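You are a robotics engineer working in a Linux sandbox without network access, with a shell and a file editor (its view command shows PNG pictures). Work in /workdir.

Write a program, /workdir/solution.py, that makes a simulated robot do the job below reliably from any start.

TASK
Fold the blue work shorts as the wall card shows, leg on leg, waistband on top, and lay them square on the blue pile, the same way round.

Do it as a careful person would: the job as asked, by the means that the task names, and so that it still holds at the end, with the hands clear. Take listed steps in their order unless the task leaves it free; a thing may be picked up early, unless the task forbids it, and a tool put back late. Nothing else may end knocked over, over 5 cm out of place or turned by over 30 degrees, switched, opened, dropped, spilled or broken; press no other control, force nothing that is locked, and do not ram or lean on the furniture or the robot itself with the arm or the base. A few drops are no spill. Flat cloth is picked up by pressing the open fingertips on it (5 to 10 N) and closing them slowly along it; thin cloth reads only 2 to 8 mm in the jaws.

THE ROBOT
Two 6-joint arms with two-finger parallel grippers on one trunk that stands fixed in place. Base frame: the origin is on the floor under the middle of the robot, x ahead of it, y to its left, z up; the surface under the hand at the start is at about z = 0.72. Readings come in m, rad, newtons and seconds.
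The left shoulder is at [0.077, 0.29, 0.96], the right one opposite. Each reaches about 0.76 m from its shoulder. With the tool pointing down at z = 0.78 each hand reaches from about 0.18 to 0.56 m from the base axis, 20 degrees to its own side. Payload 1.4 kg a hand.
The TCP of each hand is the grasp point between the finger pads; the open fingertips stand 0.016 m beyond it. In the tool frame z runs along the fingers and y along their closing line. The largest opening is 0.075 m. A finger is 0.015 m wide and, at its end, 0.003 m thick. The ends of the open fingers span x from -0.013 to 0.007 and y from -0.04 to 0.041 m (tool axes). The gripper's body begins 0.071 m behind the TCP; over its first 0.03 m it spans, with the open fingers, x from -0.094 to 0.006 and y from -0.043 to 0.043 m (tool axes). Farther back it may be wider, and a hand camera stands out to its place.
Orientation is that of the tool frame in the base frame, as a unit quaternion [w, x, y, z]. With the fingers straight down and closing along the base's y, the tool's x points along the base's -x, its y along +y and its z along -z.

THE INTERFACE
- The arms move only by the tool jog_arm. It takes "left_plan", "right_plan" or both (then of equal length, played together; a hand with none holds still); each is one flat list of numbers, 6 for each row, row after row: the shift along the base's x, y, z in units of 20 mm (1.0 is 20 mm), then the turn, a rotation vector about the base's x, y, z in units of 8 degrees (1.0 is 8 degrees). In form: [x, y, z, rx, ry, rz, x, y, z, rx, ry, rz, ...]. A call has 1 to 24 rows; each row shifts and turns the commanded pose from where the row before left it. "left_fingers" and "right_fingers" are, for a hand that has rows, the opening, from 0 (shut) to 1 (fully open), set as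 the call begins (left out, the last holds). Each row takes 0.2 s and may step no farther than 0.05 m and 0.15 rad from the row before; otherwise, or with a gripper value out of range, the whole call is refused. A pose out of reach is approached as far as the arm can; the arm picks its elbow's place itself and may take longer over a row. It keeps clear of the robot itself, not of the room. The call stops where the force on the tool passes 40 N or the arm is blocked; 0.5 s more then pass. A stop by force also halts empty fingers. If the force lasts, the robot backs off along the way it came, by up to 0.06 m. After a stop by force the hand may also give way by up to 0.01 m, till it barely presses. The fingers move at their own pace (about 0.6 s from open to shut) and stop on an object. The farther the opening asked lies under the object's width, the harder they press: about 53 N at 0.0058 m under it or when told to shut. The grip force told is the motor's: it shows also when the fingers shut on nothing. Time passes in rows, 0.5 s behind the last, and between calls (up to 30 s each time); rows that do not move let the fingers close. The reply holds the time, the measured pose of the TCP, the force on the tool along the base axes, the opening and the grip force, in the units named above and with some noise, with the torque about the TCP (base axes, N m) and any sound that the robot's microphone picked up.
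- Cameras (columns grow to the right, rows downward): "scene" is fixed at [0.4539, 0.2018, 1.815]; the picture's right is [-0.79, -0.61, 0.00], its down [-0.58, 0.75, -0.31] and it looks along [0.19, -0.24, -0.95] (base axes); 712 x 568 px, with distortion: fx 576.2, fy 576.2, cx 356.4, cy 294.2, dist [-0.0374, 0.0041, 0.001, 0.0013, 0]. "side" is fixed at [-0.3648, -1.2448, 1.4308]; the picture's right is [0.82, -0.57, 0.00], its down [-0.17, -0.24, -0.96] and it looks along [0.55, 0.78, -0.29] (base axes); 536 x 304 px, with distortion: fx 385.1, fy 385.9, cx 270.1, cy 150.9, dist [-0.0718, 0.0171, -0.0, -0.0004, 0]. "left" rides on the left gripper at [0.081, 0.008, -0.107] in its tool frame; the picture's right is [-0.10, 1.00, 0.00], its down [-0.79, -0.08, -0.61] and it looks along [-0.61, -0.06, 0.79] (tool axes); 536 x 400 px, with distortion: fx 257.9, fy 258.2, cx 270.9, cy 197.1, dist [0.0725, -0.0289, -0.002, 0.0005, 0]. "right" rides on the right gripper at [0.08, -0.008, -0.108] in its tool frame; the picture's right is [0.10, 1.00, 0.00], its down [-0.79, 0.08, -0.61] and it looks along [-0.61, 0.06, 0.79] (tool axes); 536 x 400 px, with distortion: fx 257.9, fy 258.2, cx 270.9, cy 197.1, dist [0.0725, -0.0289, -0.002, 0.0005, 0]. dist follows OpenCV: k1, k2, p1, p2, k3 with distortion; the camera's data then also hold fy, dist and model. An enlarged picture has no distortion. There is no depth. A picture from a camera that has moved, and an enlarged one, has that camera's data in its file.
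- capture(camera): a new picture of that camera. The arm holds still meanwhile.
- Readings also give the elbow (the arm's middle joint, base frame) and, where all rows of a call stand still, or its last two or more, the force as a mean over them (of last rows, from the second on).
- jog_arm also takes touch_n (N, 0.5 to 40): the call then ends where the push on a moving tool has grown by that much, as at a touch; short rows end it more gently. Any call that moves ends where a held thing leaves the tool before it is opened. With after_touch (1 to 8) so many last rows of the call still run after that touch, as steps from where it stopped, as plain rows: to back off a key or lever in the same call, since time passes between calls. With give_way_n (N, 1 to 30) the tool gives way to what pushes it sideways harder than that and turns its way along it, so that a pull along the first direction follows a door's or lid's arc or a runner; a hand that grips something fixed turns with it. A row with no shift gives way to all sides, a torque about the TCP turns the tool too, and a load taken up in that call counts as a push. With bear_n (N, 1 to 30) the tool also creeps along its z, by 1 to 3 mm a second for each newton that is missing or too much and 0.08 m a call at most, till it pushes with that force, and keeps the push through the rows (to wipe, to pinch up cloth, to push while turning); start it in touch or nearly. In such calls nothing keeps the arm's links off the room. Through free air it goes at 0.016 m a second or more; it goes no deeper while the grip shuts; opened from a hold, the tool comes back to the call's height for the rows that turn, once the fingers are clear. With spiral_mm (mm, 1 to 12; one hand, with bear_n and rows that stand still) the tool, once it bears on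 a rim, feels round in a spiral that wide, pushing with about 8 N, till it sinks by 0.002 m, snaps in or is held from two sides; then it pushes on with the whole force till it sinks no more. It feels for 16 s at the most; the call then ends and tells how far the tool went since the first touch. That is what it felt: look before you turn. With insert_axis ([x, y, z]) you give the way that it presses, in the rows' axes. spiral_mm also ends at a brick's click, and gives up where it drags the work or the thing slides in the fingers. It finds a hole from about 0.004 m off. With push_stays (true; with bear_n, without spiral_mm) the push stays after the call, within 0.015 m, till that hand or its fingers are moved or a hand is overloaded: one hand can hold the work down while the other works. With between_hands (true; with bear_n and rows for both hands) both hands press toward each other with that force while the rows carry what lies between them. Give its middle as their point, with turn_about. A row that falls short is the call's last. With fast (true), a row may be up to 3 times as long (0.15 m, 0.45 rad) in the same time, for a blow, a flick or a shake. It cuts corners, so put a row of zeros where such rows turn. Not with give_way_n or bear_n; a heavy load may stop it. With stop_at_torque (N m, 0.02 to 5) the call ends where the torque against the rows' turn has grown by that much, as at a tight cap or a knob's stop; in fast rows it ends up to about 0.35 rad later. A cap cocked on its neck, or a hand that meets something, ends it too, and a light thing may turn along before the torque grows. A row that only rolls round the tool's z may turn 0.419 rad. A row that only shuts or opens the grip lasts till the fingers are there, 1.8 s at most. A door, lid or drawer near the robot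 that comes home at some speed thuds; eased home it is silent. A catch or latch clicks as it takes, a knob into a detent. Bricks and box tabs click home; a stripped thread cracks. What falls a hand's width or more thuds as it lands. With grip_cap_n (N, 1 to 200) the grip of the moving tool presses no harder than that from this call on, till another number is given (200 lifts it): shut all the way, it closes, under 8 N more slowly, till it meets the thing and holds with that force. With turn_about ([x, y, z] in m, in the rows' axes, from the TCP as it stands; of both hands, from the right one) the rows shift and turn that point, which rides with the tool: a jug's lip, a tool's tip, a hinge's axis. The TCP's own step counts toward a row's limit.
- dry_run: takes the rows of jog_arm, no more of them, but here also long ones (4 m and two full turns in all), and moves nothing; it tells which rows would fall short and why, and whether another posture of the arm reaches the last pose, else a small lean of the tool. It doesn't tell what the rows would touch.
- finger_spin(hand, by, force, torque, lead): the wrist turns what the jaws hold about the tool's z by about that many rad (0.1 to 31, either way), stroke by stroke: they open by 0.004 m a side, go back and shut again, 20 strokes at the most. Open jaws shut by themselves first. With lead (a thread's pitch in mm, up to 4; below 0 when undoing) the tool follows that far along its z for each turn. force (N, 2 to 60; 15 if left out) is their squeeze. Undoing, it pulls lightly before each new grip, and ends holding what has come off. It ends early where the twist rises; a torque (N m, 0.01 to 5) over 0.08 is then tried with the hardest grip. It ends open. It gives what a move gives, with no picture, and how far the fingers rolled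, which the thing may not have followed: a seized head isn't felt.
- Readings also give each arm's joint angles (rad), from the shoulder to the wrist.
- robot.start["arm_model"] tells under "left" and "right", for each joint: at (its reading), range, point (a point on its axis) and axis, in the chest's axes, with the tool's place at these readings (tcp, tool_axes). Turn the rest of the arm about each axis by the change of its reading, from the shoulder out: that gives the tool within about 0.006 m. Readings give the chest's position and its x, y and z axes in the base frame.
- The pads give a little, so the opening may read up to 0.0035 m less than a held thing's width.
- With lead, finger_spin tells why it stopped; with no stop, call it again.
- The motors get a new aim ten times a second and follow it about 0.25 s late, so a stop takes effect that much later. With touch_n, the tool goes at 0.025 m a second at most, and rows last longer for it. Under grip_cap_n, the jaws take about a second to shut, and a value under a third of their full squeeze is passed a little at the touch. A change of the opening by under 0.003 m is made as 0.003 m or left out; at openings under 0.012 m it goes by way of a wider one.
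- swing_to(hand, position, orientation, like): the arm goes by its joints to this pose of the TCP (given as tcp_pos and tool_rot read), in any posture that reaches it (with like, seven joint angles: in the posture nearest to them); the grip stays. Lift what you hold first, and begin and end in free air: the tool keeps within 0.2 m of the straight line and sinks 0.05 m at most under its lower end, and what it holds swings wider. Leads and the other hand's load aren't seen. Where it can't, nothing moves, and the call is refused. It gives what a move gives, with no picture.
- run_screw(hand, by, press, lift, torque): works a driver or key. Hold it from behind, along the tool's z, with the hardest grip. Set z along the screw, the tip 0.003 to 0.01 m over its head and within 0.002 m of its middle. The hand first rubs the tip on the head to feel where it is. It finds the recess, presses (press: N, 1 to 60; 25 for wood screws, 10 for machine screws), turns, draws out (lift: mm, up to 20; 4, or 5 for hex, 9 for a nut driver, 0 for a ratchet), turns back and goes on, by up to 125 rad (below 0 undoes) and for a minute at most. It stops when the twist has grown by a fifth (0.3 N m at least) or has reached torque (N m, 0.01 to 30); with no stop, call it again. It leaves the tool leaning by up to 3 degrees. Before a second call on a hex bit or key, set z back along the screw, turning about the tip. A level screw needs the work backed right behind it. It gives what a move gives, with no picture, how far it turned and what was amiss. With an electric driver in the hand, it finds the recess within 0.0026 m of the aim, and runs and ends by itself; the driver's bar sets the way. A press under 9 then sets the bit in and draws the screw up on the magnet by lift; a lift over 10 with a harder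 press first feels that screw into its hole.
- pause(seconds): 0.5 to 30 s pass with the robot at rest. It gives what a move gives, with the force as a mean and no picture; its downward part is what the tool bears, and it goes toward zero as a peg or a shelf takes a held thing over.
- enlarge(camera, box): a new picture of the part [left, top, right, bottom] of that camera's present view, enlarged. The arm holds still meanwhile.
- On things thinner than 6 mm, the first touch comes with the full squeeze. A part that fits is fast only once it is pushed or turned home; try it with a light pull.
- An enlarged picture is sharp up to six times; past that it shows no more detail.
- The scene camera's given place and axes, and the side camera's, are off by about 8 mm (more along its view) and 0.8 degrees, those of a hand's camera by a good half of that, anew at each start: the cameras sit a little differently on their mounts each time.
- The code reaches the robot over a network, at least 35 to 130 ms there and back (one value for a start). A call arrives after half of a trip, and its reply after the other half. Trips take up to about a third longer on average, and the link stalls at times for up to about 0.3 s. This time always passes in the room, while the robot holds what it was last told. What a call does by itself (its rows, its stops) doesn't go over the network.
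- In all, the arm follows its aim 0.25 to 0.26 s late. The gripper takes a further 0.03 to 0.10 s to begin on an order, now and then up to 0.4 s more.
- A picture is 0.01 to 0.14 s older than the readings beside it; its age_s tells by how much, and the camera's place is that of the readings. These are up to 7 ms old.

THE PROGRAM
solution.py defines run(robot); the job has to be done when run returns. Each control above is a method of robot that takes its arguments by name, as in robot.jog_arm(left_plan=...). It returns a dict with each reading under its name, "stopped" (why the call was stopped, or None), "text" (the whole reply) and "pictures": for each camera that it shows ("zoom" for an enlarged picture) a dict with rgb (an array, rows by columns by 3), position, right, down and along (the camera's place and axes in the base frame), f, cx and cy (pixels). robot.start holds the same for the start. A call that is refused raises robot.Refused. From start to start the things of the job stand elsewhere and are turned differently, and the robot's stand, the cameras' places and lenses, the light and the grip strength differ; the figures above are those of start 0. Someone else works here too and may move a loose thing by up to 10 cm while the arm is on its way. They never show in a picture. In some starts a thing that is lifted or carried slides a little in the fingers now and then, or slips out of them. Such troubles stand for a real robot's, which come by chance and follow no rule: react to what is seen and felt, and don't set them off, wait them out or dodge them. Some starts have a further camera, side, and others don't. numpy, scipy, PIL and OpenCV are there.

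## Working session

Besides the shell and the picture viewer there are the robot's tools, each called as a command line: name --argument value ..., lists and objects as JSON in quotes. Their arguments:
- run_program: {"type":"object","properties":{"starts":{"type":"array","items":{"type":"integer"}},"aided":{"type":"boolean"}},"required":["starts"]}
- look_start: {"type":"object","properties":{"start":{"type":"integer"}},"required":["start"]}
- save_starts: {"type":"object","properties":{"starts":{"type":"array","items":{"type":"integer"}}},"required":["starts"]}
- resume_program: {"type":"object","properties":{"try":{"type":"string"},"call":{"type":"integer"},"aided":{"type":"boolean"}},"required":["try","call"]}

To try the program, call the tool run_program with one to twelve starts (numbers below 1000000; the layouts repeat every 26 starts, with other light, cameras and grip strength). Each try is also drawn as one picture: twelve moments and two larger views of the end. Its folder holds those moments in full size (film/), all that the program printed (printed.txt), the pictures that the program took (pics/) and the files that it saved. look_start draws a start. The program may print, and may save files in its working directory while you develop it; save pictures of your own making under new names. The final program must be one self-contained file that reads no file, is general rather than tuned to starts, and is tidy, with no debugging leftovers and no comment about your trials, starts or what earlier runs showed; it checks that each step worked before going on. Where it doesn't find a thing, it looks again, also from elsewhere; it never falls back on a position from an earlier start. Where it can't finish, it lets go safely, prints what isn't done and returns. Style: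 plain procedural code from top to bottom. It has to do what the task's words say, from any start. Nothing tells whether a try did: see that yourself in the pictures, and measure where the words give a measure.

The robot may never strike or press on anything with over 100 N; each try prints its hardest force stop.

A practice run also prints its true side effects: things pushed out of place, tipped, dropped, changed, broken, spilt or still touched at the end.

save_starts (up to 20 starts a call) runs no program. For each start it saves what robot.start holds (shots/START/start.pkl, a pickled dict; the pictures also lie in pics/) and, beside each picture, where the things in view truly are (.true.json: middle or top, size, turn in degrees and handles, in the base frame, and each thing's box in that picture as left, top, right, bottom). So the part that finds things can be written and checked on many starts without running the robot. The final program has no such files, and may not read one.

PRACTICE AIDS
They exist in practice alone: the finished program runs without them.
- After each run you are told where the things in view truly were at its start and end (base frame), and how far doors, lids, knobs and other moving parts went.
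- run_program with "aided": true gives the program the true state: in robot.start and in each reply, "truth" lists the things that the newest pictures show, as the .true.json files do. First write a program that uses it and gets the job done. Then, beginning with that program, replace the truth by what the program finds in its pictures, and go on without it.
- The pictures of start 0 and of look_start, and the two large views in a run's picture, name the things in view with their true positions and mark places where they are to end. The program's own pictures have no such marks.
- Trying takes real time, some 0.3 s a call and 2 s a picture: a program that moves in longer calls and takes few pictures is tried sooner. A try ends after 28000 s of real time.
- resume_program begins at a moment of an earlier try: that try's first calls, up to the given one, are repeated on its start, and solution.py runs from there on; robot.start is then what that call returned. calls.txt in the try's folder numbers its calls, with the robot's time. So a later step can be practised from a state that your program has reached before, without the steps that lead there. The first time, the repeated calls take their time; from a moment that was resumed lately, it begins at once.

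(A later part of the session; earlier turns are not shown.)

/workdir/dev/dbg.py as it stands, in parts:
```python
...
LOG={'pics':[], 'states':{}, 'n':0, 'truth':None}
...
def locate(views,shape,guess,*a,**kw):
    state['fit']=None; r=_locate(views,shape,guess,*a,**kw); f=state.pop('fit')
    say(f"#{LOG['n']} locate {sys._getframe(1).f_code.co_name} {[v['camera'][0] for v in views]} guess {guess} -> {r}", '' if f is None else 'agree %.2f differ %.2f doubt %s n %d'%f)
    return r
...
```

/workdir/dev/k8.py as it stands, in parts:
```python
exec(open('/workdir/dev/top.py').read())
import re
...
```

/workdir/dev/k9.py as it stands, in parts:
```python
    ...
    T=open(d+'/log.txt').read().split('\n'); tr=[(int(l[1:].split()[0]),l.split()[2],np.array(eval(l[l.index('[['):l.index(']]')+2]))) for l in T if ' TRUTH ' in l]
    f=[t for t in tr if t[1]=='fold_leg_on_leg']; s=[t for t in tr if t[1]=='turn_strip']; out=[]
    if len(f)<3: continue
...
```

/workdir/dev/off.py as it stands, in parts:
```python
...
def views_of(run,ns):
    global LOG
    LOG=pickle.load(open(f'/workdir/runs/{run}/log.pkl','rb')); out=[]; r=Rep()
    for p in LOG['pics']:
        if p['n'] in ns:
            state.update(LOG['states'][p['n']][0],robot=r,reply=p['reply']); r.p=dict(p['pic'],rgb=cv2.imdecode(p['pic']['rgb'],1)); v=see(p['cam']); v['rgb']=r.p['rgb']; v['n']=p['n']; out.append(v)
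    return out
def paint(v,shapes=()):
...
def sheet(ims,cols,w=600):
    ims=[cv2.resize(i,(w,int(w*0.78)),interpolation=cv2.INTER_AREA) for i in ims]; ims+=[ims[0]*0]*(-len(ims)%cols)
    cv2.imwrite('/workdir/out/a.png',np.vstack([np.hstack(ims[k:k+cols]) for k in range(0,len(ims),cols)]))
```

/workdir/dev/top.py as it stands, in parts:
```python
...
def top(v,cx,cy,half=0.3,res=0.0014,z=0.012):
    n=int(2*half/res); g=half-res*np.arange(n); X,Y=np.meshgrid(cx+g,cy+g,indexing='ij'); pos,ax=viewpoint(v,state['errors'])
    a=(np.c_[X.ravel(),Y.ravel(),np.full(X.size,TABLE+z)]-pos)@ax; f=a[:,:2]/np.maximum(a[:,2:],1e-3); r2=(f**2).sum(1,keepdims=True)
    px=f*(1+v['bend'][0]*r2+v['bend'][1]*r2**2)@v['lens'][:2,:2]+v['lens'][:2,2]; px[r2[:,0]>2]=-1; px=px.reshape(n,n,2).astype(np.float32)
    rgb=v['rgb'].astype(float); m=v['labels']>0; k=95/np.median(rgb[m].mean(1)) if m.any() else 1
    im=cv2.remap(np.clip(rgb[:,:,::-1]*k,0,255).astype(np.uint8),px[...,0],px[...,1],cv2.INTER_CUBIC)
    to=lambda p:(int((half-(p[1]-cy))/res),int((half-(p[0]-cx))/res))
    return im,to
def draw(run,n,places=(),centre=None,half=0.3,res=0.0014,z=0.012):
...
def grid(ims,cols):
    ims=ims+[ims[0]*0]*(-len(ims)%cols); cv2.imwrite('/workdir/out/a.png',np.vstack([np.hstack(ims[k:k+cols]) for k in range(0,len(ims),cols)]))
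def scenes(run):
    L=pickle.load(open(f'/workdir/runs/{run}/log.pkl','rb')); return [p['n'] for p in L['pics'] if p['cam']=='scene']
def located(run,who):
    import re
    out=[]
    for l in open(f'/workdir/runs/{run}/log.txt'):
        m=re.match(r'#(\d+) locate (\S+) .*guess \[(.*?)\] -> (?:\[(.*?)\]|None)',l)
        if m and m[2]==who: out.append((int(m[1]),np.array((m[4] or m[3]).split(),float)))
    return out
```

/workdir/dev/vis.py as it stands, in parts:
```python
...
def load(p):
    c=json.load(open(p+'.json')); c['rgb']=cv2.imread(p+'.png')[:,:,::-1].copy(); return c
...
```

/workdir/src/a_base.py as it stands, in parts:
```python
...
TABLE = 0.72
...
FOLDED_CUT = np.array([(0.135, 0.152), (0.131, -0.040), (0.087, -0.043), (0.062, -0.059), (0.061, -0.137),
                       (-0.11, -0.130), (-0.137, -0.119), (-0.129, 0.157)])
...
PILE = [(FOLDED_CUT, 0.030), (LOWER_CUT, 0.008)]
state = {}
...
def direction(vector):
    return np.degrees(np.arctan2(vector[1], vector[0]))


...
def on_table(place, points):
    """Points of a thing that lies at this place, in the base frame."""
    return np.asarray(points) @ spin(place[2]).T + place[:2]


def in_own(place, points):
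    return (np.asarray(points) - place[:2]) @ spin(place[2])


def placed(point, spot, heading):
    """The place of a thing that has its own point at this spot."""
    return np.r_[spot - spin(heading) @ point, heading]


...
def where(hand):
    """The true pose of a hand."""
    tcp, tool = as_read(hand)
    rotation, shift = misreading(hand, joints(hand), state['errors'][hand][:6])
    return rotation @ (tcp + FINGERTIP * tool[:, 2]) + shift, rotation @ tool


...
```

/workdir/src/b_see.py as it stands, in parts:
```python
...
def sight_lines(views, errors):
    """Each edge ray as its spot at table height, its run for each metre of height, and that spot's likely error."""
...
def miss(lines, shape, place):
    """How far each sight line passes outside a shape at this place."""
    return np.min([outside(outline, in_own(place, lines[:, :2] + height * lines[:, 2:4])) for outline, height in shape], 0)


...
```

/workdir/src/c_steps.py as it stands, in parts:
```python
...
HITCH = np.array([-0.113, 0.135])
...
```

```bash
cd /workdir && awk '/ pinch /{f=1} f{print} /locate fold_leg_on_leg/{n++} n==4{exit}' runs/030_start13/log.txt | cut -c1-185 | tail -32; cat > /tmp/a.py <<'E'
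exec(open('/workdir/dev/top.py').read())
ims=[]
for r in ('030_start13','030_start3','029_start3'):
    ns=[n for n,p in located(r,'fold_leg_on_leg')]; S=scenes(r); k=S.index(ns[0]-2)
    for n in S[k-1:k+3]: ims.append(draw(r,n,centre=(0.45,0.0),half=0.36,res=0.0018))
grid(ims,4)
E
python /tmp/a.py
```

```text
#60 pinch        t=90.2 l p=[0.304 0.177 0.775] e=[-0.  0.  5.] r=[-0. -0.  0.] z=[ 0. -0. -1.] F=[2.5, -0.4, 0.2] w=0.0451
#60 pinch        t=90.2 r p=[ 0.261 -0.24   0.774] e=[ 0. -0.  4.] r=[0. 0. 0.] z=[-0.    0.01 -1.  ] F=[0.2, 0.1, 1.8] w=0.0451
#61 press        t=91.6 l p=[0.306 0.176 0.725] e=[ 1. -1.  2.] r=[ 0. -0.  0.] z=[ 0.01  0.   -1.  ] F=[-0.9, 0.4, 5.8] w=0.0448
#61 press        t=91.6 r p=[ 0.262 -0.24   0.723] e=[ 1.  0. -0.] r=[ 0. -0. -0.] z=[ 0.  0. -1.] F=[0.2, -0.8, 2.7] w=0.0451
#62 press        t=93.7 l p=[0.306 0.176 0.725] e=[ 2. -1.  2.] r=[ 0. -0.  0.] z=[ 0.01  0.01 -1.  ] F=[-2.1, 0.7, 7.4] w=0.0448
#62 press        t=93.7 r p=[ 0.262 -0.24   0.721] e=[ 1. -0. -2.] r=[-0. -0. -0.] z=[ 0. -0. -1.] F=[-2.3, 0.8, 9.4] w=0.0448
#63 pinch        t=95.5 l p=[0.316 0.174 0.725] e=[12. -3.  2.] r=[ 0. -3.  0.] z=[ 0.05  0.   -1.  ] F=[-0.5, 0.2, 8.7] w=0.0031
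#63 pinch        t=95.5 r p=[ 0.269 -0.238  0.721] e=[ 9.  2. -2.] r=[-0. -2. -0.] z=[ 0.03 -0.   -1.  ] F=[-1.6, -0.9, 9.9] w=0.0022
#64 fold_leg_on_leg t=97.6 l p=[0.309 0.174 0.806] e=[  4.  -3. -14.] r=[-0. -1. -0.] z=[-0.32 -0.01 -0.95] F=[-0.4, -0.5, -1.8] w=0.0028
#64 fold_leg_on_leg t=97.6 r p=[ 0.272 -0.241  0.889] e=[  1.   1. -11.] r=[ 0. -0.  0.] z=[-0.25  0.   -0.97] F=[-2.1, -1.5, -2.4] w=0.0022
#65 fold_leg_on_leg t=99.9 l p=[0.271 0.177 0.941] e=[-4. -0.  1.] r=[-0.  2.  0.] z=[-0.03 -0.01 -1.  ] F=[-0.5, 0.3, -3.3] w=0.0028
#65 fold_leg_on_leg t=99.9 r p=[ 0.223 -0.225  1.069] e=[-2.  3. -1.] r=[0. 1. 0.] z=[ 0.46  0.1  -0.88] F=[1.9, 0.4, -0.3] w=0.0022
#68 TRUTH fold_leg_on_leg [[0.211, -0.252, 1.07], [0.679, -0.2, 0.724], [0.491, 0.211, 0.726], [0.266, 0.198, 0.953]] top 1.084 centre [ 0.368 -0.026] open 0.65
#68 locate fold_leg_on_leg ['s', 'l', 'r'] guess [ 0.345 -0.271 96.   ] -> [  0.365  -0.27  103.15 ] agree 0.78 differ 0.11 doubt [0.057 0.062 0.269] n 293
#69 fold_leg_on_leg t=104.9 l p=[0.411 0.201 0.774] e=[-1. -3.  4.] r=[-1. -0.  0.] z=[-0.42 -0.01 -0.91] F=[-7.2, 0.8, 0.4] w=0.0028
#69 fold_leg_on_leg t=104.9 r p=[ 0.597 -0.181  0.789] e=[-6.  3.  4.] r=[-0.  1. -1.] z=[ 0.19  0.04 -0.98] F=[-0.7, 1.6, 0.5] w=0.0022
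#72 TRUTH fold_leg_on_leg [[0.595, -0.212, 0.788], [0.678, -0.199, 0.724], [0.493, 0.217, 0.725], [0.402, 0.225, 0.779]] top 0.801 centre [ 0.442 -0.012] open 0.53
#72 locate fold_leg_on_leg ['s', 'l', 'r'] guess [  0.365  -0.27  103.15 ] -> None 
#72 locate fold_leg_on_leg ['s', 'l', 'r'] guess [  0.365  -0.27  103.15 ] -> [  0.368  -0.267 102.425] agree 1.00 differ 0.00 doubt [0.036 0.036 0.336] n 118
#73 fold_leg_on_leg t=107.7 l p=[0.436 0.207 0.741] e=[-3. -3.  5.] r=[-1.  1.  0.] z=[-0.39 -0.02 -0.92] F=[0.2, -1.0, 0.5] w=0.0028
#73 fold_leg_on_leg t=107.7 r p=[ 0.647 -0.169  0.736] e=[-5.  5.  0.] r=[1. 1. 1.] z=[ 0.33  0.09 -0.94] F=[7.1, 2.5, 0.7] w=0.0022
#74 fold_leg_on_leg t=109.1 l p=[0.439 0.214 0.738] e=[-5.  3.  2.] r=[0. 1. 0.] z=[-0.4  -0.   -0.92] F=[-2.9, 0.2, 1.4] w=0.0188
#74 fold_leg_on_leg t=109.1 r p=[ 0.659 -0.175  0.737] e=[ 2. -1.  1.] r=[ 0. -0.  0.] z=[ 0.36  0.08 -0.93] F=[-3.4, -1.0, 0.8] w=0.0193
#75 fold_leg_on_leg t=110.7 l p=[0.456 0.214 0.783] e=[-3.  4. -3.] r=[1. 1. 0.] z=[-0.3  -0.02 -0.95] F=[3.1, -0.4, -0.5] w=0.0188
#75 fold_leg_on_leg t=110.7 r p=[ 0.675 -0.176  0.782] e=[ 3. -3. -4.] r=[-0. -0.  0.] z=[ 0.44  0.09 -0.89] F=[10.5, 2.8, -1.2] w=0.0193
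#76 stand_back   t=114.6 l p=[0.254 0.265 1.048] e=[-1.  5. -2.] r=[0. 2. 0.] z=[ 0.28 -0.14 -0.95] F=[-0.2, -0.1, -3.2] w=0.0748
#76 stand_back   t=114.6 r p=[ 0.26  -0.264  1.047] e=[ 5. -4. -3.] r=[-1.  0. -0.] z=[ 0.31  0.13 -0.94] F=[-1.2, 1.8, -4.5] w=0.075
#79 TRUTH fold_leg_on_leg [[0.656, -0.196, 0.735], [0.683, -0.199, 0.722], [0.495, 0.219, 0.724], [0.435, 0.238, 0.733]] top 0.75 centre [ 0.457 -0.008] open 0.51
#79 locate fold_leg_on_leg ['s', 'l', 'r'] guess [  0.365  -0.27  103.15 ] -> [  0.368  -0.269 102.418] agree 0.92 differ 0.01 doubt [0.037 0.039 0.159] n 499
```

View /workdir/out/a.png

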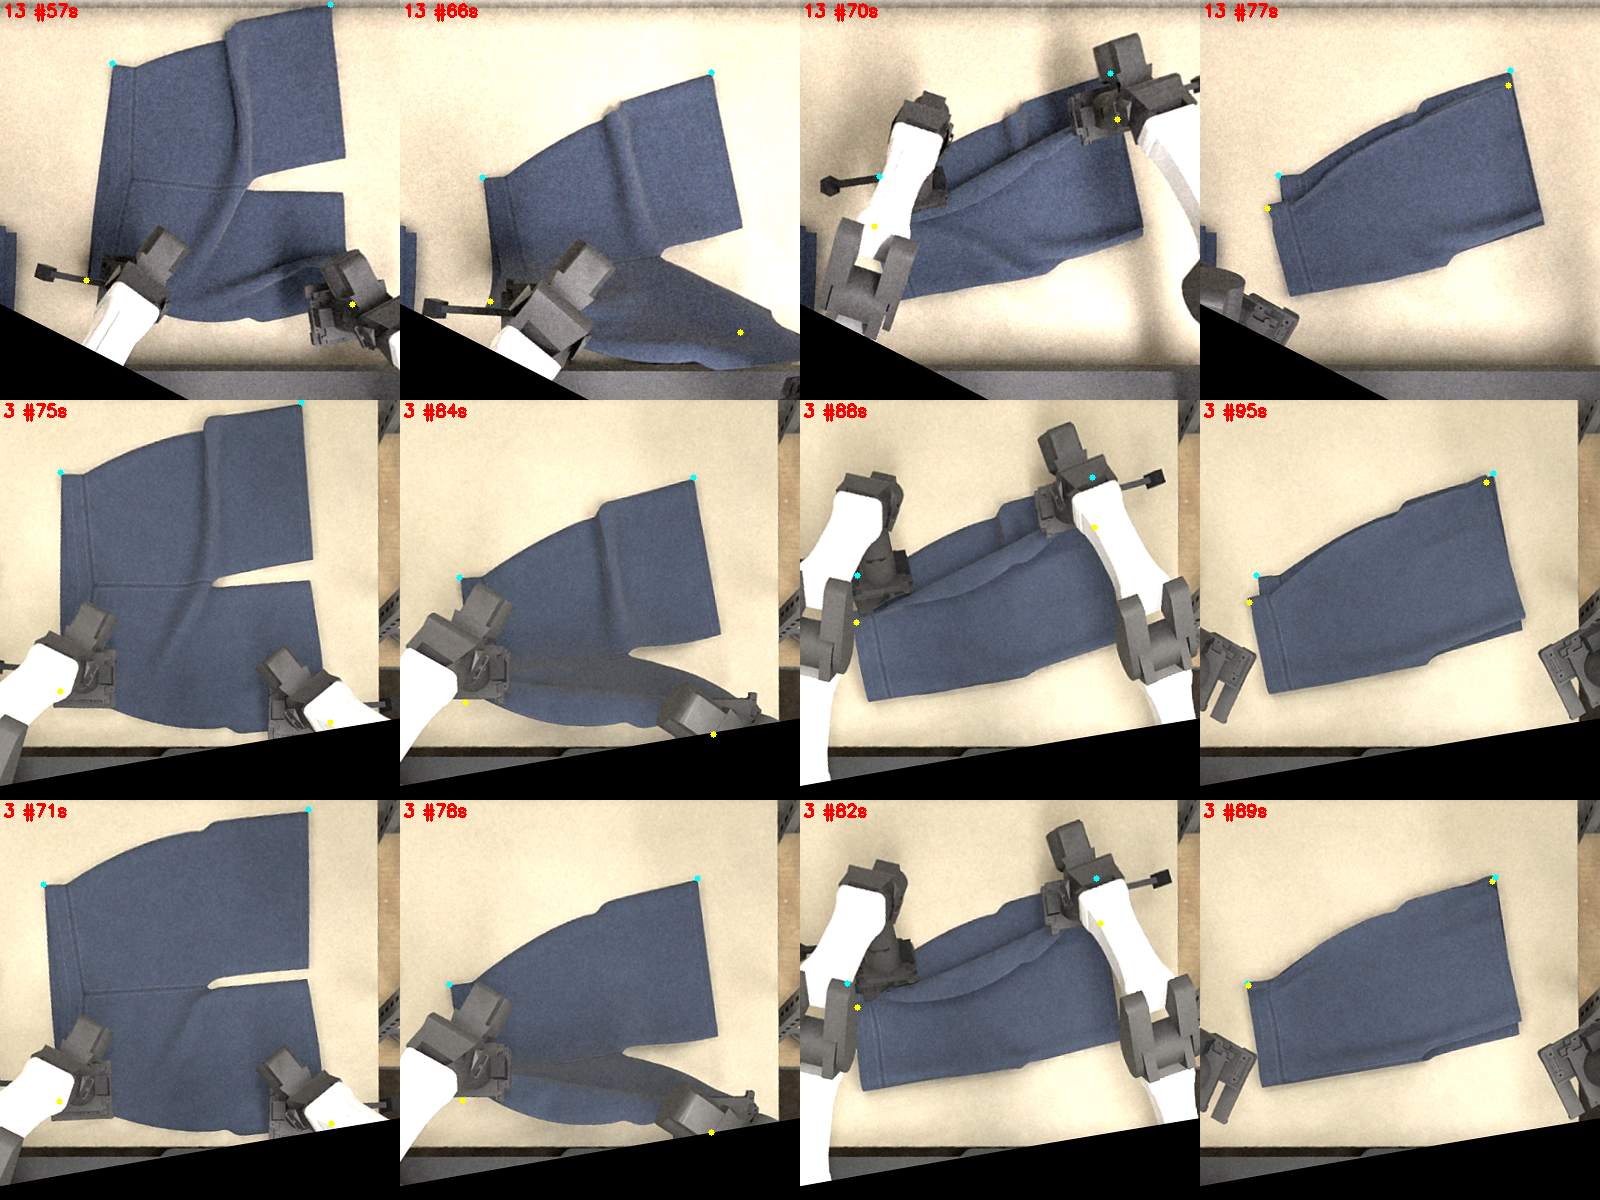

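```bash
cd /workdir && cat > /tmp/a.py <<'E'
exec(open('/workdir/dev/top.py').read())
ims=[]
for r in ('030_start6',):
    S=scenes(r)[-6:-1]
    for k in range(3):
      for n in S:
        v=views_of(r,[n+k])[0]; ims.append(paint(v,[(PILE,state['pile'])]))
sheet(ims,5,380)
E
python /tmp/a.py
```

```text
(no output)
```

View /workdir/out/a.png

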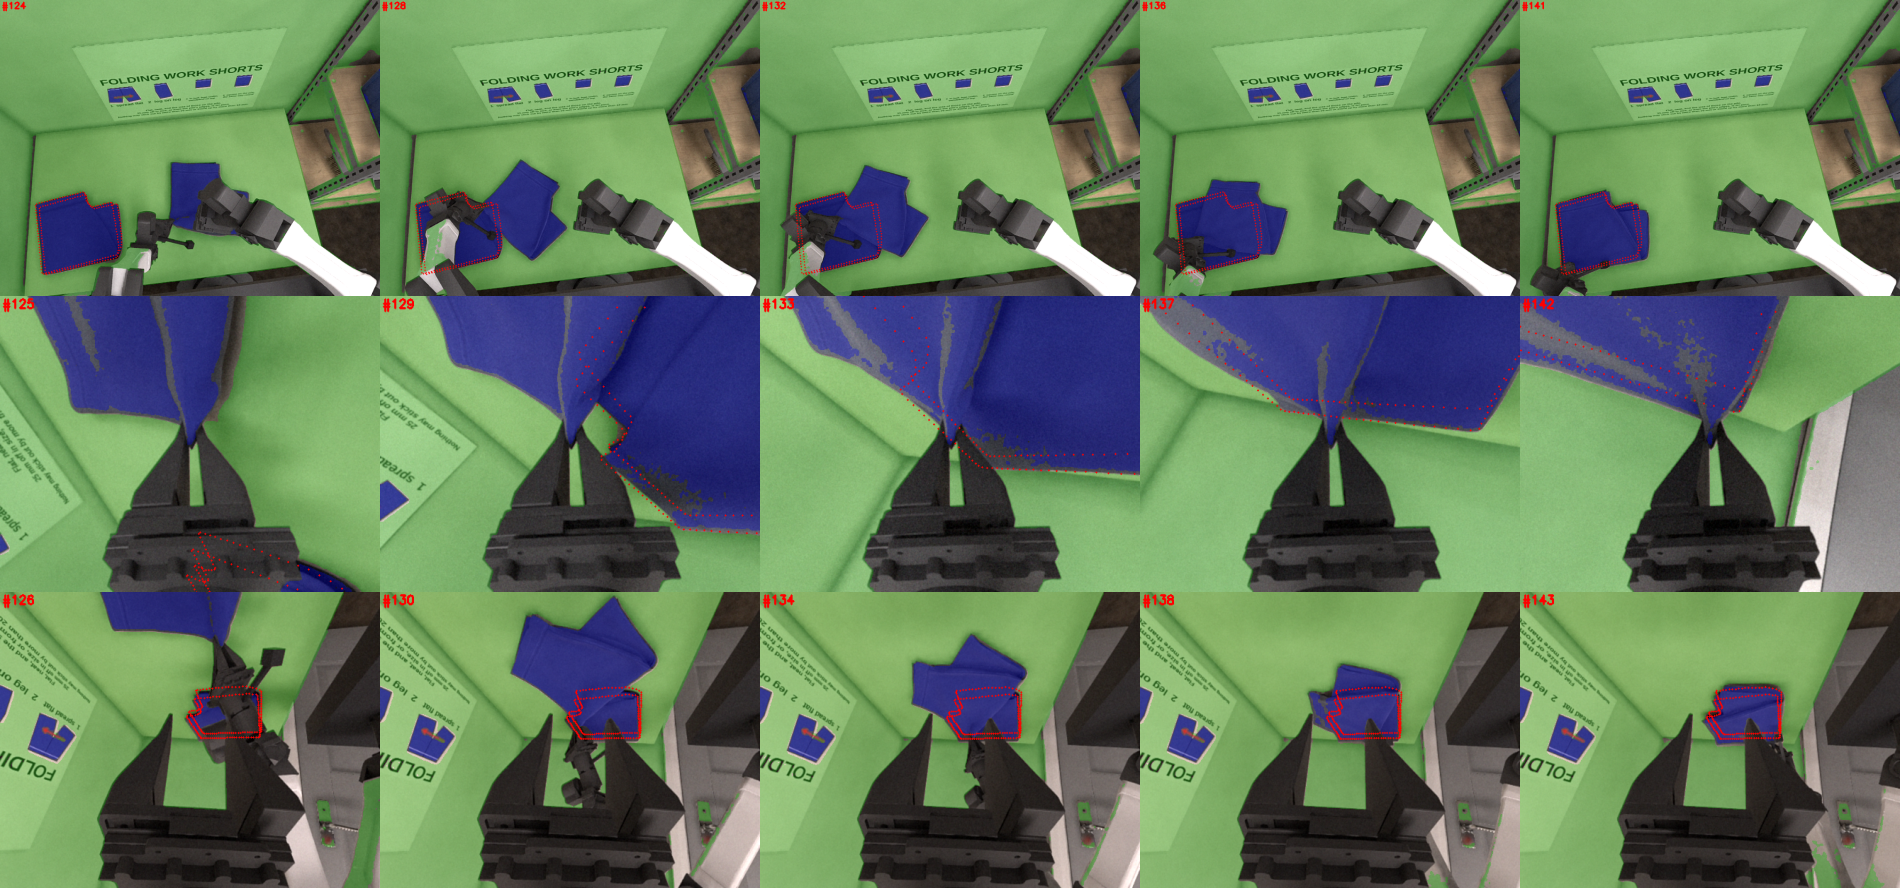

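```bash
cd /workdir && cat > dev/towdata.py <<'E'
exec(open('/workdir/dev/top.py').read())
import re,os
def tplace(c,own):
    c=np.array(c)[:,:2]; own=np.array(own); a=c-c.mean(0); b=own-own.mean(0)
    th=np.degrees(np.arctan2((b[:,0]*a[:,1]-b[:,1]*a[:,0]).sum(),(a*b).sum())); return placed(own.mean(0),c.mean(0),th)
PK=np.array([(0.135,0.152),(0.131,-0.040),(0.061,-0.137)])
def towset(pats):
    D=[]
    for pat in pats:
      for d in sorted(glob.glob(f'/workdir/runs/{pat}_*'),key=lambda s:int(s.split('start')[1])):
        r=d.split('/')[-1]; T=open(d+'/log.txt').read().split('\n'); ns=[int(l[1:].split()[0]) for l in T if 'LAYERS' in l]
        if len(ns)<5: continue
        S=[]
        for n in ns:
            V=views_of(r,[n-2,n-1,n]); st,last,_=LOG['states'][n]; state['reply']=last; P=state['pile']; TP=LOG['pile']
            t=[t for p in LOG['pics'] if 0<=n-p['n']<=2 for t in p['truth'] or [] if 'own_corners' in t][-1]
            c=in_own(TP,np.array(t['own_corners'])[:,:2]); neck=in_own(TP,t['neck'][:2]); allp=np.vstack([c,neck,in_own(TP,np.array(t['corners'])[:,:2])])
            S.append(dict(n=n,V=V,hand=np.r_[in_own(P,where('left')[0][:2]),where('left')[0][2]-TABLE],rel=tplace(np.array([neck,c[2],c[1]]),PK),pts=allp,top=t['top_z'],c=c))
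        e=S[-1]; own=in_own(e['rel'],e['pts']); box=np.r_[own.min(0),own.max(0)]
        D.append(dict(run=r,S=S,P=P,errors=dict(state['errors']),box=box,edges=np.r_[e['pts'].min(0),e['pts'].max(0)]-[-.139,-.1585,.139,.1585]))
    return D
E
cat > /tmp/a.py <<'E'
exec(open('/workdir/dev/towdata.py').read())
D=[d for d in towset(['029','030']) if d['run'] not in ['029_start%d'%k for k in (1,3,4,5,7,19)]]
for d in D:
    for s in d['S']:
        for v in s['V']: del v['rgb']
    print(d['run'],'edges',(d['edges']*1e3).round(),'rel',(d['S'][-1]['rel']*[1e3,1e3,1]).round(),'own box',((d['box']-[-.139,-.1585,.139,.1585])*1e3).round(),'hitch',*[(in_own(s['rel'],s['hand'][:2])*1e3).round() for s in d['S'][:5]])
pickle.dump(D,open('/workdir/out/tows.pkl','wb'))
E
python /tmp/a.py
```

```text
029_start0 edges [-10.  -1.   1.   2.] rel [ 1. -3.  1.] own box [-14.   2.  -1.   7.] hitch [-98. 137.] [-89. 129.] [-92. 137.] [-91. 136.] [-107.  142.]
029_start2 edges [-13. -10.   2.  -3.] rel [-7. -3. -4.] own box [ 3. -6. 11.  3.] hitch [-102.  109.] [-92. 107.] [-95. 117.] [-99. 119.] [-111.  130.]
029_start12 edges [ 7. 21. 12. 16.] rel [11. 10.  2.] own box [-0. 11. -0.  3.] hitch [-112.  129.] [-100.  119.] [-100.  125.] [-100.  125.] [-115.  129.]
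029_start15 edges [-0. 12. -0.  2.] rel [ 2.  9. -0.] own box [-2.  3. -3. -7.] hitch [-110.  113.] [-96. 107.] [-98. 118.] [-99. 115.] [-110.  126.]
029_start16 edges [  8. -18.  17. -11.] rel [ 15. -16.  -2.] own box [-2. -1. -1.  1.] hitch [-116.  125.] [-111.  120.] [-115.  130.] [-119.  134.] [-130.  144.]
030_start1 edges [-9. -3.  6.  6.] rel [-2.  5. -0.] own box [-6. -8.  8.  0.] hitch [-96. 121.] [-91. 115.] [-94. 124.] [-93. 125.] [-106.  132.]
030_start3 edges [13. 14.  8. 22.] rel [8. 2. 6.] own box [-2. 10.  0. 14.] hitch [-89. 142.] [-81. 132.] [-82. 141.] [-82. 141.] [-101.  145.]
030_start4 edges [-13.  -5.   3. -13.] rel [ -5. -27.  -4.] own box [-2. 26. -2.  6.] hitch [-98. 145.] [-95. 141.] [-102.  151.] [-100.  154.] [-116.  157.]
030_start6 edges [-21. -21.  -3. -20.] rel [-14. -15.  -5.] own box [ 4. -4. 14.  2.] hitch [-92. 119.] [-85. 117.] [-92. 131.] [-93. 134.] [-108.  142.]
030_start7 edges [ 0. 12. 11.  1.] rel [10.  4. -1.] own box [-8.  8.  2. -0.] hitch [-110.  121.] [-100.  112.] [-103.  122.] [-105.  123.] [-120.  129.]
030_start8 edges [-14.  -9.  -5.  -6.] rel [ -5. -20.   0.] own box [-9. 11.  1. 14.] hitch [-98. 139.] [-89. 133.] [-89. 148.] [-86. 152.] [-101.  157.]
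030_start9 edges [ 6.  1. 15.  2.] rel [11. -7.  1.] own box [-7.  7.  3.  7.] hitch [-96. 118.] [-86. 116.] [-90. 128.] [-95. 136.] [-114.  144.]
030_start10 edges [ 7. 29. 12. 33.] rel [14.  7. 10.] own box [-3. 16. -1. 19.] hitch [-98. 150.] [-85. 137.] [-84. 141.] [-84. 143.] [-100.  147.]
030_start13 edges [ 7. 19.  9. 26.] rel [14.  1.  7.] own box [-6. 14. -2. 20.] hitch [-105.  149.] [-90. 136.] [-90. 146.] [-87. 146.] [-103.  148.]
030_start19 edges [11.  9. 10.  5.] rel [ 4.  4. -0.] own box [7. 6. 6. 2.] hitch [-102.  128.] [-95. 118.] [-97. 125.] [-95. 129.] [-110.  132.]
```

```bash
cd /workdir && cat > /tmp/a.py <<'E'
exec(open('/workdir/dev/towdata.py').read())
D=pickle.load(open('/workdir/out/tows.pkl','rb')); ims=[]
for k in (1,2,3):
  for cam,col in ((0,(255,120,0)),(1,(0,160,0)),(2,(0,0,255))):
    im=np.full((420,420,3),255,np.uint8); to=lambda p:(int(210-p[1]*1000),int(210-p[0]*1000))
    for d in D:
        state['errors']=d['errors']; s=d['S'][k]; P=d['P']; L=sight_lines([s['V'][cam]],d['errors']); L=L[np.abs(miss(L,PILE,P))>0.008]
        pts=in_own(s['rel'],in_own(P,L[:,:2]+0.01*L[:,2:4]))-(d['box'][:2]+d['box'][2:])/2
        for p in pts: cv2.circle(im,to(p),1,col,-1)
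    cv2.polylines(im,[np.array([to(p) for p in FOLDED_CUT])],True,(0,0,0),1); cv2.putText(im,f'stage {k} cam {"slr"[cam]}',(150,210),0,0.5,(0,0,0),1); ims.append(im)
grid(ims,3)
E
python /tmp/a.py
```

```text
Traceback (most recent call last):
  File "/tmp/a.py", line 7, in <module>
    state['errors']=d['errors']; s=d['S'][k]; P=d['P']; L=sight_lines([s['V'][cam]],d['errors']); L=L[np.abs(miss(L,PILE,P))>0.008]
                                                          ~~~~~~~~~~~^^^^^^^^^^^^^^^^^^^^^^^^^^^
  File "<string>", line 302, in sight_lines
  File "<string>", line 294, in viewpoint
  File "<string>", line 131, in misreading
  File "<string>", line 102, in forward
KeyError: 'model'
```

View /workdir/out/a.png

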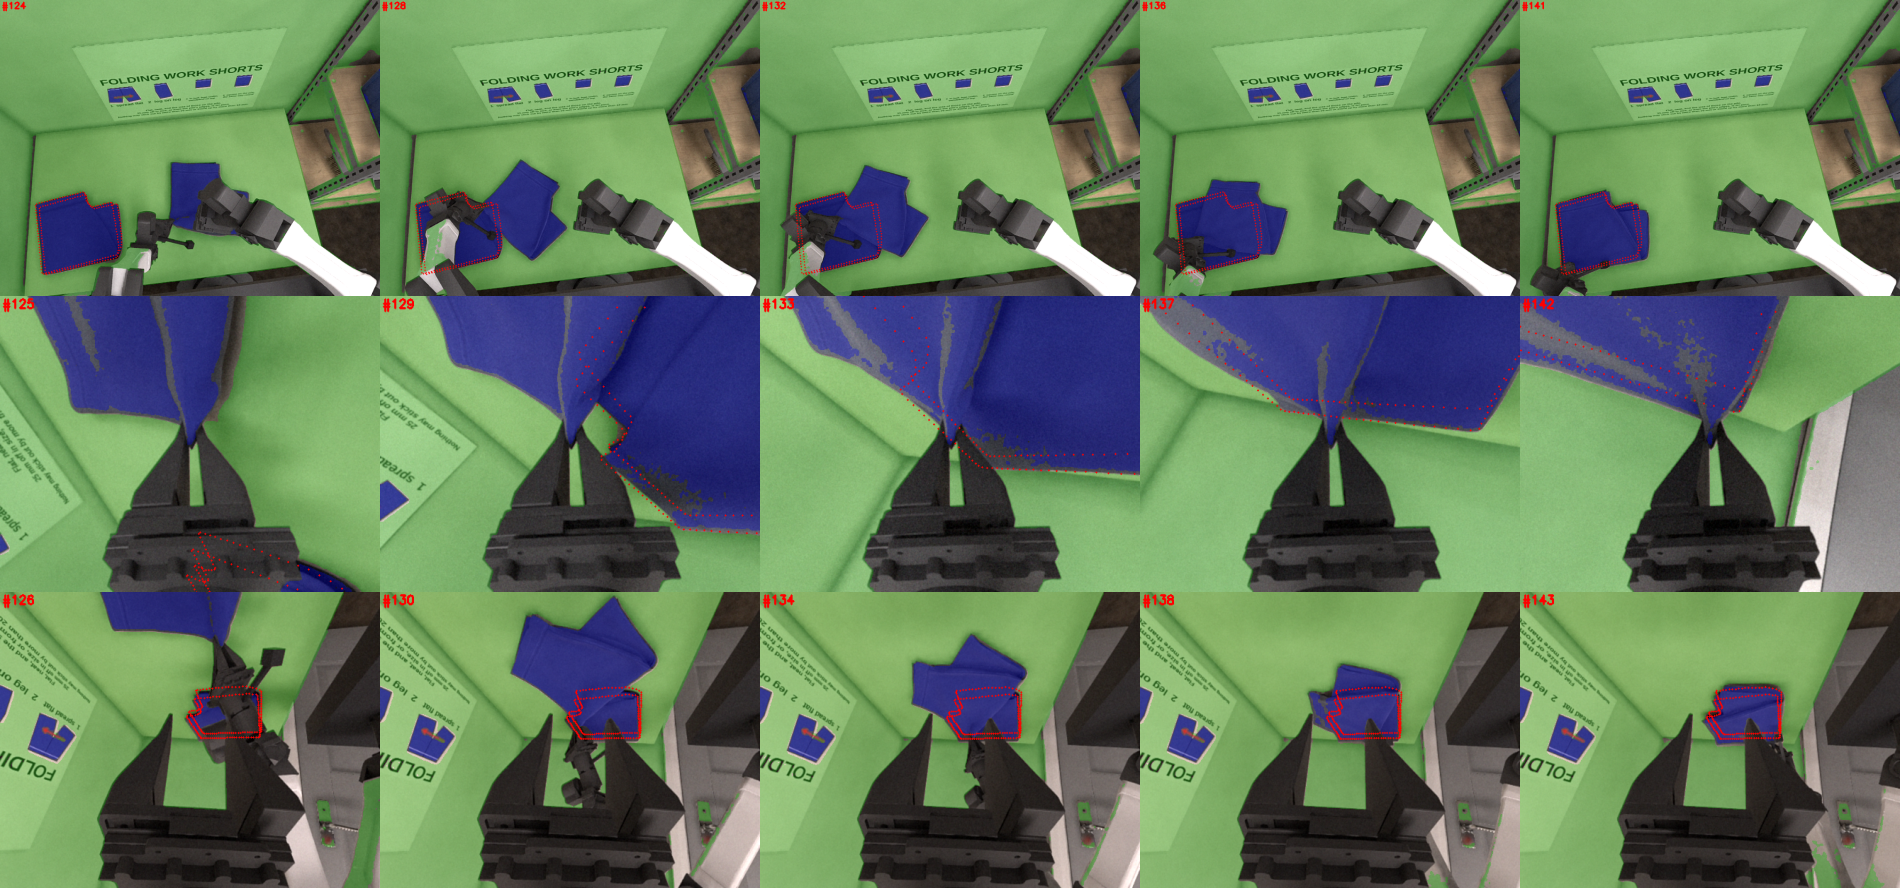

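```bash
cd /workdir && sed -i "s/errors=dict(state\['errors'\])/st={k:state[k] for k in ('model','chest','errors','pile')}/" dev/towdata.py && cat > dev/mktows.py <<'E'
exec(open('/workdir/dev/towdata.py').read())
D=[d for d in towset(sys.argv[1:]) if d['run'] not in ['029_start%d'%k for k in (1,3,4,5,7,19)]]
for d in D:
    for s in d['S']:
        for v in s['V']: del v['rgb']
pickle.dump(D,open('/workdir/out/tows.pkl','wb'))
E
python dev/mktows.py 029 030 && sed -i "s/state\['errors'\]=d\['errors'\]/state.update(d['st'])/; s/,d\['errors'\])/,state['errors'])/" /tmp/a.py && python /tmp/a.py && echo ok
```

```text
ok
```

View /workdir/out/a.png

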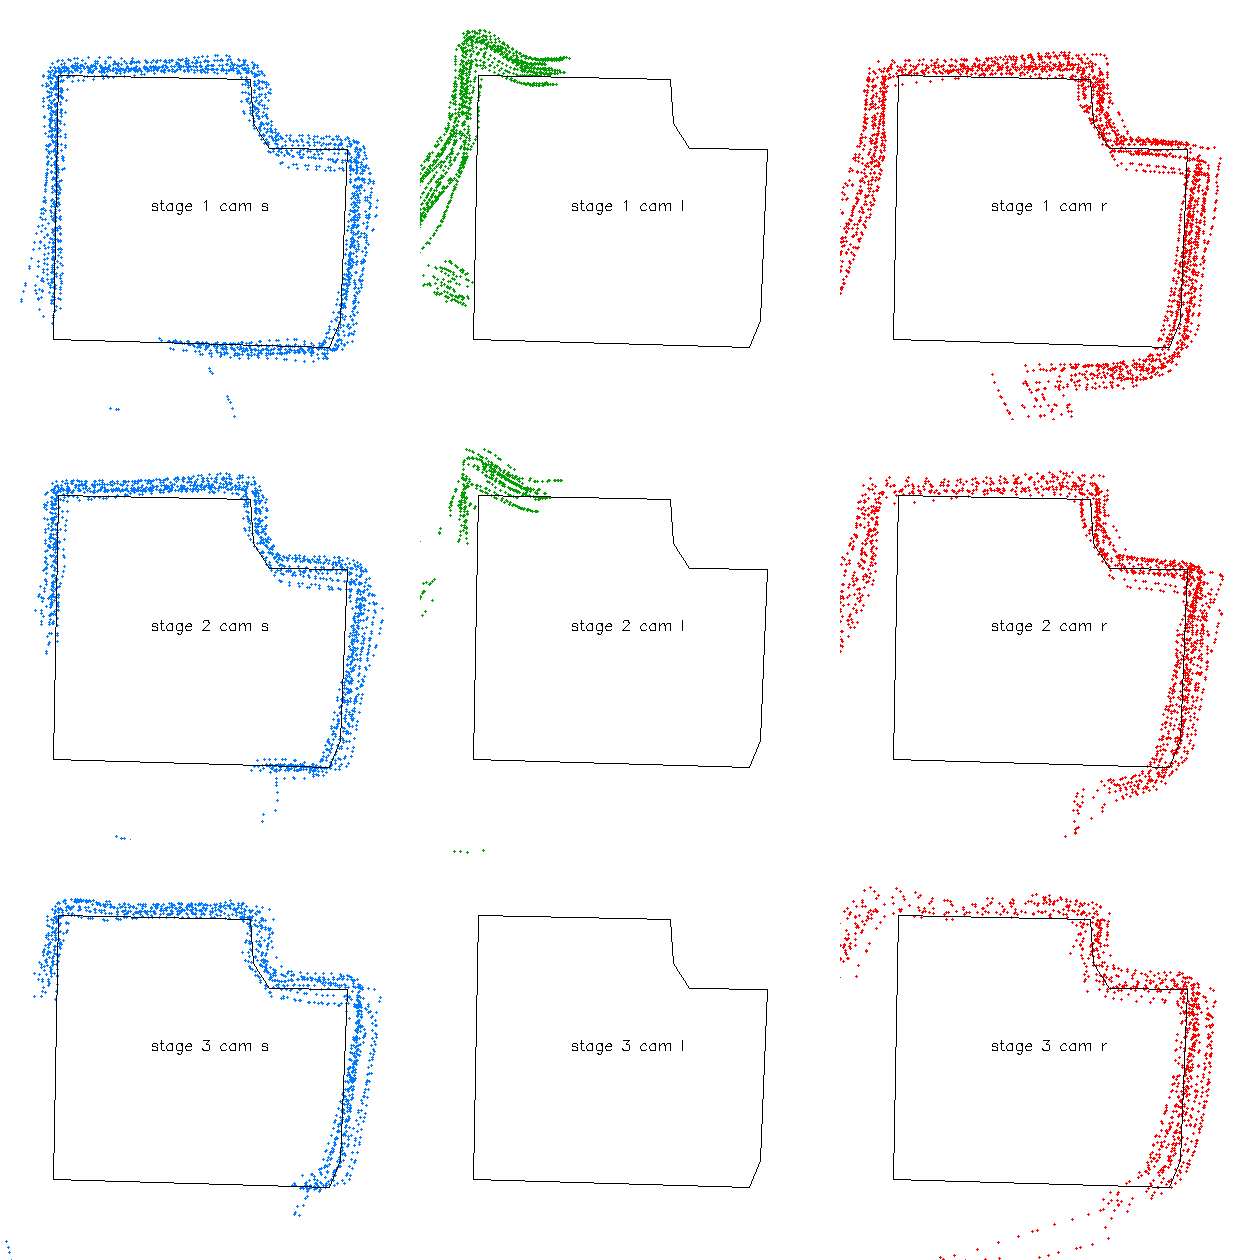

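```bash
cd /workdir && cat > /tmp/a.py <<'E'
exec(open('/workdir/dev/towdata.py').read())
D=pickle.load(open('/workdir/out/tows.pkl','rb'))
CUT=np.array([(0.143,0.160),(0.141,0.09),(0.147,-0.046),(0.09,-0.051),(0.065,-0.068),(0.063,-0.148),(0.02,-0.152),(-0.05,-0.146),(-0.12,-0.128),(-0.137,-0.115),(-0.13,0.16)])
HI=np.array([(0.14,0.160),(0.135,0.09),(-0.13,-0.09),(-0.13,0.16)])
A=[(CUT,0.006),(CUT,0.016)]; B=A+[(HI,0.035)]
for name,shape,part,cams in (('A v<.13',A,(-0.11,1,-1,0.13),(0,2)),('B u>-.11',B,(-0.11,1,-1,1),(0,2)),('B u>0',B,(0.0,1,-1,1),(0,2)),('B u>0 r',B,(0.0,1,-1,1),(2,)),('B u>-.11 r',B,(-0.11,1,-1,1),(2,))):
  for k in (1,2,3):
    E=[];H=[]
    for d in D:
        state.update(d['st']); s=d['S'][k]; P=d['P']; c=(d['box'][:2]+d['box'][2:])/2
        true=np.r_[on_table(P,on_table(s['rel'],c)),P[2]+s['rel'][2]]; V=[]
        for i in cams:
            v=s['V'][i]; V.append(dict(v,rays=v['rays'][miss(sight_lines([v],state['errors']),PILE,P)>0.008]))
        e=locate(V,shape,true+(0.01,-0.01,3),0.04,12,part)
        if e is None: continue
        E.append(np.r_[in_own(true,e[:2])*1e3,e[2]-true[2]]); f=d['S'][4]
        H.append((in_own(f['rel'],f['hand'][:2])-c-in_own(e,on_table(P,s['hand'][:2])))*1e3)
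    E=np.array(E);H=np.array(H); print(name,'stage',k,'n',len(E),'mean',E.mean(0).round(1),'sd',E.std(0).round(1),'max',np.abs(E-E.mean(0)).max(0).round(1),'| hitch end-est',H.mean(0).round(1),H.std(0).round(1),np.abs(H-H.mean(0)).max(0).round(1))
H=np.array([(in_own(d['S'][4]['rel'],d['S'][4]['hand'][:2])-(d['box'][:2]+d['box'][2:])/2)*1e3 for d in D]); print('const',H.mean(0),H.std(0),np.abs(H-H.mean(0)).max(0))
E
python /tmp/a.py
```

```text
A v<.13 stage 1 n 13 mean [-2.1  4.5 -1.1] sd [5.8 6.8 1.7] max [14.1 16.   3.5] | hitch end-est [-17.3  22.8] [3.6 4.2] [6.1 9.2]
A v<.13 stage 2 n 13 mean [-1.9  4.7 -1.2] sd [5.5 6.1 1.4] max [12.4 14.9  3.2] | hitch end-est [-14.7  14. ] [3.3 4.7] [ 7.2 12.3]
A v<.13 stage 3 n 14 mean [-2.7  4.4 -0.1] sd [5.2 6.4 2.3] max [10.7 12.1  7.1] | hitch end-est [-17.6  10.5] [3.8 6.5] [ 8.1 15.4]
B u>-.11 stage 1 n 15 mean [-3.5 -0.7 -1.8] sd [7.3 6.1 2.3] max [13.6 12.2  5.3] | hitch end-est [-17.9  19.4] [5.4 5.8] [14.  10.2]
B u>-.11 stage 2 n 15 mean [-2.8  1.9 -1.5] sd [7.1 7.1 2.3] max [13.4 15.5  5.7] | hitch end-est [-15.2  12.2] [4.4 6.2] [10.4 13.7]
B u>-.11 stage 3 n 15 mean [-4.3  3.  -1.3] sd [5.2 6.9 2.5] max [ 9.2 12.   5.7] | hitch end-est [-16.7  11. ] [4.9 7.1] [ 9.  14.2]
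B u>0 stage 1 n 15 mean [-3.3 -5.3 -1.5] sd [6.1 7.3 1.9] max [12.5 13.6  3.6] | hitch end-est [-18.1  14.7] [4.6 9.6] [12.6 16.8]
B u>0 stage 2 n 15 mean [-2.2 -4.  -0.7] sd [6.5 6.1 1.6] max [13.6 13.3  3.5] | hitch end-est [-16.2   5.1] [4.3 7.6] [ 8.9 16. ]
B u>0 stage 3 n 15 mean [-4.2  1.8 -0.9] sd [5.3 5.7 2.8] max [ 9.2 13.3  6.7] | hitch end-est [-17.3   9.3] [4.9 7.1] [11.  16.2]
B u>0 r stage 1 n 14 mean [-2.8  0.1 -2.1] sd [ 6.2 10.2  2.8] max [12.9 23.6  6.4] | hitch end-est [-16.3  20.5] [ 4.5 10.1] [11.1 19.8]
B u>0 r stage 2 n 15 mean [-1.9  5.  -1.5] sd [6.1 6.9 2.2] max [16.  18.6  4.5] | hitch end-est [-14.2  15.6] [5.4 6.6] [10.  14.2]
B u>0 r stage 3 n 11 mean [-3.2  5.9  0.3] sd [5.7 7.3 2.4] max [10.9 11.4  4.4] | hitch end-est [-18.6  12.4] [6.6 6.7] [13.9 16.4]
B u>-.11 r stage 1 n 15 mean [-2.2  4.5 -1. ] sd [8.5 7.8 3.5] max [17.9 15.3  7.9] | hitch end-est [-18.4  23.3] [5.9 7.3] [14.2 15.9]
B u>-.11 r stage 2 n 14 mean [ 0.5  6.7 -0.4] sd [7.6 7.6 3.1] max [17.7 15.4  7.6] | hitch end-est [-14.5  15.3] [7.7 8.6] [14.  17.9]
B u>-.11 r stage 3 n 8 mean [-1.6  4.4 -0.7] sd [5.6 8.1 1.8] max [12.7 11.9  3.5] | hitch end-est [-14.7  13.3] [5.5 7.4] [11.6 13.4]
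const [-109.777  134.128] [9.1   6.721] [18.719 11.377]
```

```bash
cd /workdir && cat > /tmp/b.py <<'E'
exec(open('/workdir/dev/towdata.py').read())
D=pickle.load(open('/workdir/out/tows.pkl','rb'))
CUT=np.array([(0.143,0.160),(0.141,0.09),(0.147,-0.046),(0.09,-0.051),(0.065,-0.068),(0.063,-0.148),(0.02,-0.152),(-0.05,-0.146),(-0.12,-0.128),(-0.137,-0.115),(-0.13,0.16)])
A=[(CUT,0.006),(CUT,0.016)]
for d in D:
    state.update(d['st']); P=d['P']; c=(d['box'][:2]+d['box'][2:])/2; S=d['S']
    start=S[0]['hand'][:2]; entry=np.array([0.055,-0.12]); s=np.linspace(0,1,13)[:,None]
    path=np.vstack([(start+(entry-start)*s)[:-1:2],(1-s)**2*entry+2*s*(1-s)*np.array([0.06,0.075])+s**2*HITCH]); K=[0,6,10,14,18]
    lag=np.array([S[i]['hand'][:2]-path[K[i]] for i in range(5)]); d['path']=path+np.c_[np.interp(range(19),K,lag[:,0]),np.interp(range(19),K,lag[:,1])]; d['plan']=path
    d['th']=np.array([x['rel'][2] for x in S[:5]]); d['h']=[in_own(x['rel'],x['hand'][:2])-c for x in S[:5]]; d['est']=[None]*4
    for k in (0,1,2,3):
        x=S[k]; true=np.r_[on_table(P,on_table(x['rel'],c)),P[2]+x['rel'][2]]
        V=[dict(v,rays=v['rays'][miss(sight_lines([v],state['errors']),PILE,P)>0.008]) for v in x['V'][::2]]
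        state['fit']=None; e=locate(V,A,true+(0.01,-0.01,3),0.04,12,(-0.11,1,-1,0.13))
        if e is None: print(d['run'],k,state['fit'])
        else: d['est'][k]=(e[2]-P[2],in_own(e,on_table(P,x['hand'][:2])))
def tr(path,th,h,p):
    r=(h-np.array([-0.1,0.125]))*p[2]+0.16*np.array([np.cos(np.radians(p[0])),np.sin(np.radians(p[0]))]); phi=direction(r)
    for st in np.diff(path,axis=0): th+=np.degrees(np.linalg.norm(st)/p[1]*np.sin(np.radians(direction(st)-th-phi)))
    return th
K=[0,6,10,14,18]
for k in range(4):
    f=lambda p:[tr(d['path'][K[k]:K[k+1]+1],d['th'][k],d['h'][2],p)-d['th'][k+1] for d in D]
    r=least_squares(lambda p:np.r_[f(p),(p[1]-0.2)*5,(p[2]-1)*0.3],[122,0.2,1]); print('seg',k,r.x,np.round(r.fun[:-2],1))
for k in range(3):
  for use in ('true','est'):
    DD=[d for d in D if d['est'][k]]; g=lambda d:(d['th'][k],d['h'][k]) if use=='true' else d['est'][k]
    f=lambda p:[tr(np.vstack([d['path'][K[k]],d['plan'][K[k]+1:]]),*g(d),p)-d['th'][4] for d in DD]
    r=least_squares(lambda p:np.r_[f(p),(p[1]-0.2)*5,(p[2]-1)*0.3],[122,0.2,1]); print('from',k,use,r.x,np.round(r.fun[:-2],1),np.std(r.fun[:-2]).round(2))
print(np.array([d['path'][K]-d['plan'][K] for d in D]).mean(0)*1e3)
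E
python /tmp/b.py
```

```text
029_start2 1 (np.float64(0.75), np.float64(0.21153846153846154), array([0.115, 0.076, 0.498]), 152)
029_start2 2 (np.float64(0.7692307692307693), np.float64(0.19230769230769232), array([0.105, 0.073, 0.476]), 120)
030_start3 0 (np.float64(0.21153846153846154), np.float64(0.0), array([0.378, 0.263, 2.017]), 23)
030_start6 0 (np.float64(0.4807692307692308), np.float64(0.17307692307692307), array([0.129, 0.114, 0.647]), 47)
030_start6 1 (np.float64(0.7307692307692307), np.float64(0.19230769230769232), array([0.107, 0.079, 0.467]), 127)
030_start6 2 (np.float64(0.7692307692307693), np.float64(0.17307692307692307), array([0.127, 0.099, 0.605]), 106)
030_start6 3 (np.float64(0.7884615384615384), np.float64(0.17307692307692307), array([0.091, 0.097, 0.538]), 100)
030_start7 0 (np.float64(0.3076923076923077), np.float64(0.0), array([0.526, 0.121, 1.717]), 33)
seg 0 [125.825   0.155   0.728] [ 1.1 -0.4  1.1 -0.6 -1.2 -0.9 -2.8  0.8  0.2  0.2  2.9  0.5 -1.3 -0.2  0.9]
seg 1 [112.941   0.212   1.099] [ 1.1  0.4 -0.  -0.5  0.7 -2.6 -0.5  1.3  0.8  0.2  0.9  0.3 -0.3 -0.5 -1.2]
seg 2 [111.783   0.207   1.123] [ 0.3  0.7 -0.3  0.6  1.1 -1.2 -0.  -0.5  1.   0.4  0.6  0.5 -0.4 -0.2 -2.6]
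seg 3 [101.463   0.313   0.773] [ 0.7 -0.3  0.   0.5  0.4 -1.8 -0.4  0.1  0.1  0.8  1.1  1.3 -1.2 -0.1 -1. ]
from 0 true [111.89    0.29    0.797] [ 2.   0.5 -0.6 -0.4  2.1 -2.6  3.5  1.9  1.6 -4.4 -3.1 -0.7] 2.3
from 0 est [110.063   0.31    0.478] [-0.6  0.4  1.8  0.8  3.8 -3.4  1.7  1.6  1.6 -5.2 -5.1  2.7] 2.87
from 1 true [115.928   0.231   0.961] [ 2.2 -0.7  0.6  1.3 -3.3 -0.9  1.8  1.5  1.8  2.1 -2.8 -1.3 -2.6] 1.93
from 1 est [115.365   0.227   1.134] [ 0.5  0.2  1.   2.9 -4.3 -1.   1.1  0.9  3.6  0.7 -3.6  0.8 -2.1] 2.19
from 2 true [114.325   0.248   0.95 ] [ 0.9 -0.4  1.   0.8 -2.5 -0.5  0.   1.6  2.   2.  -2.1 -0.4 -2.3] 1.49
from 2 est [113.538   0.24    0.783] [ 0.1  0.2  2.   3.6 -2.3 -1.1 -1.6  2.   2.9  1.3 -3.6 -0.1 -2.8] 2.15
[[  0.      0.   ]
 [ -8.169  -4.104]
 [ -6.428 -11.289]
 [ -1.801 -14.058]
 [  5.134   0.867]]
```

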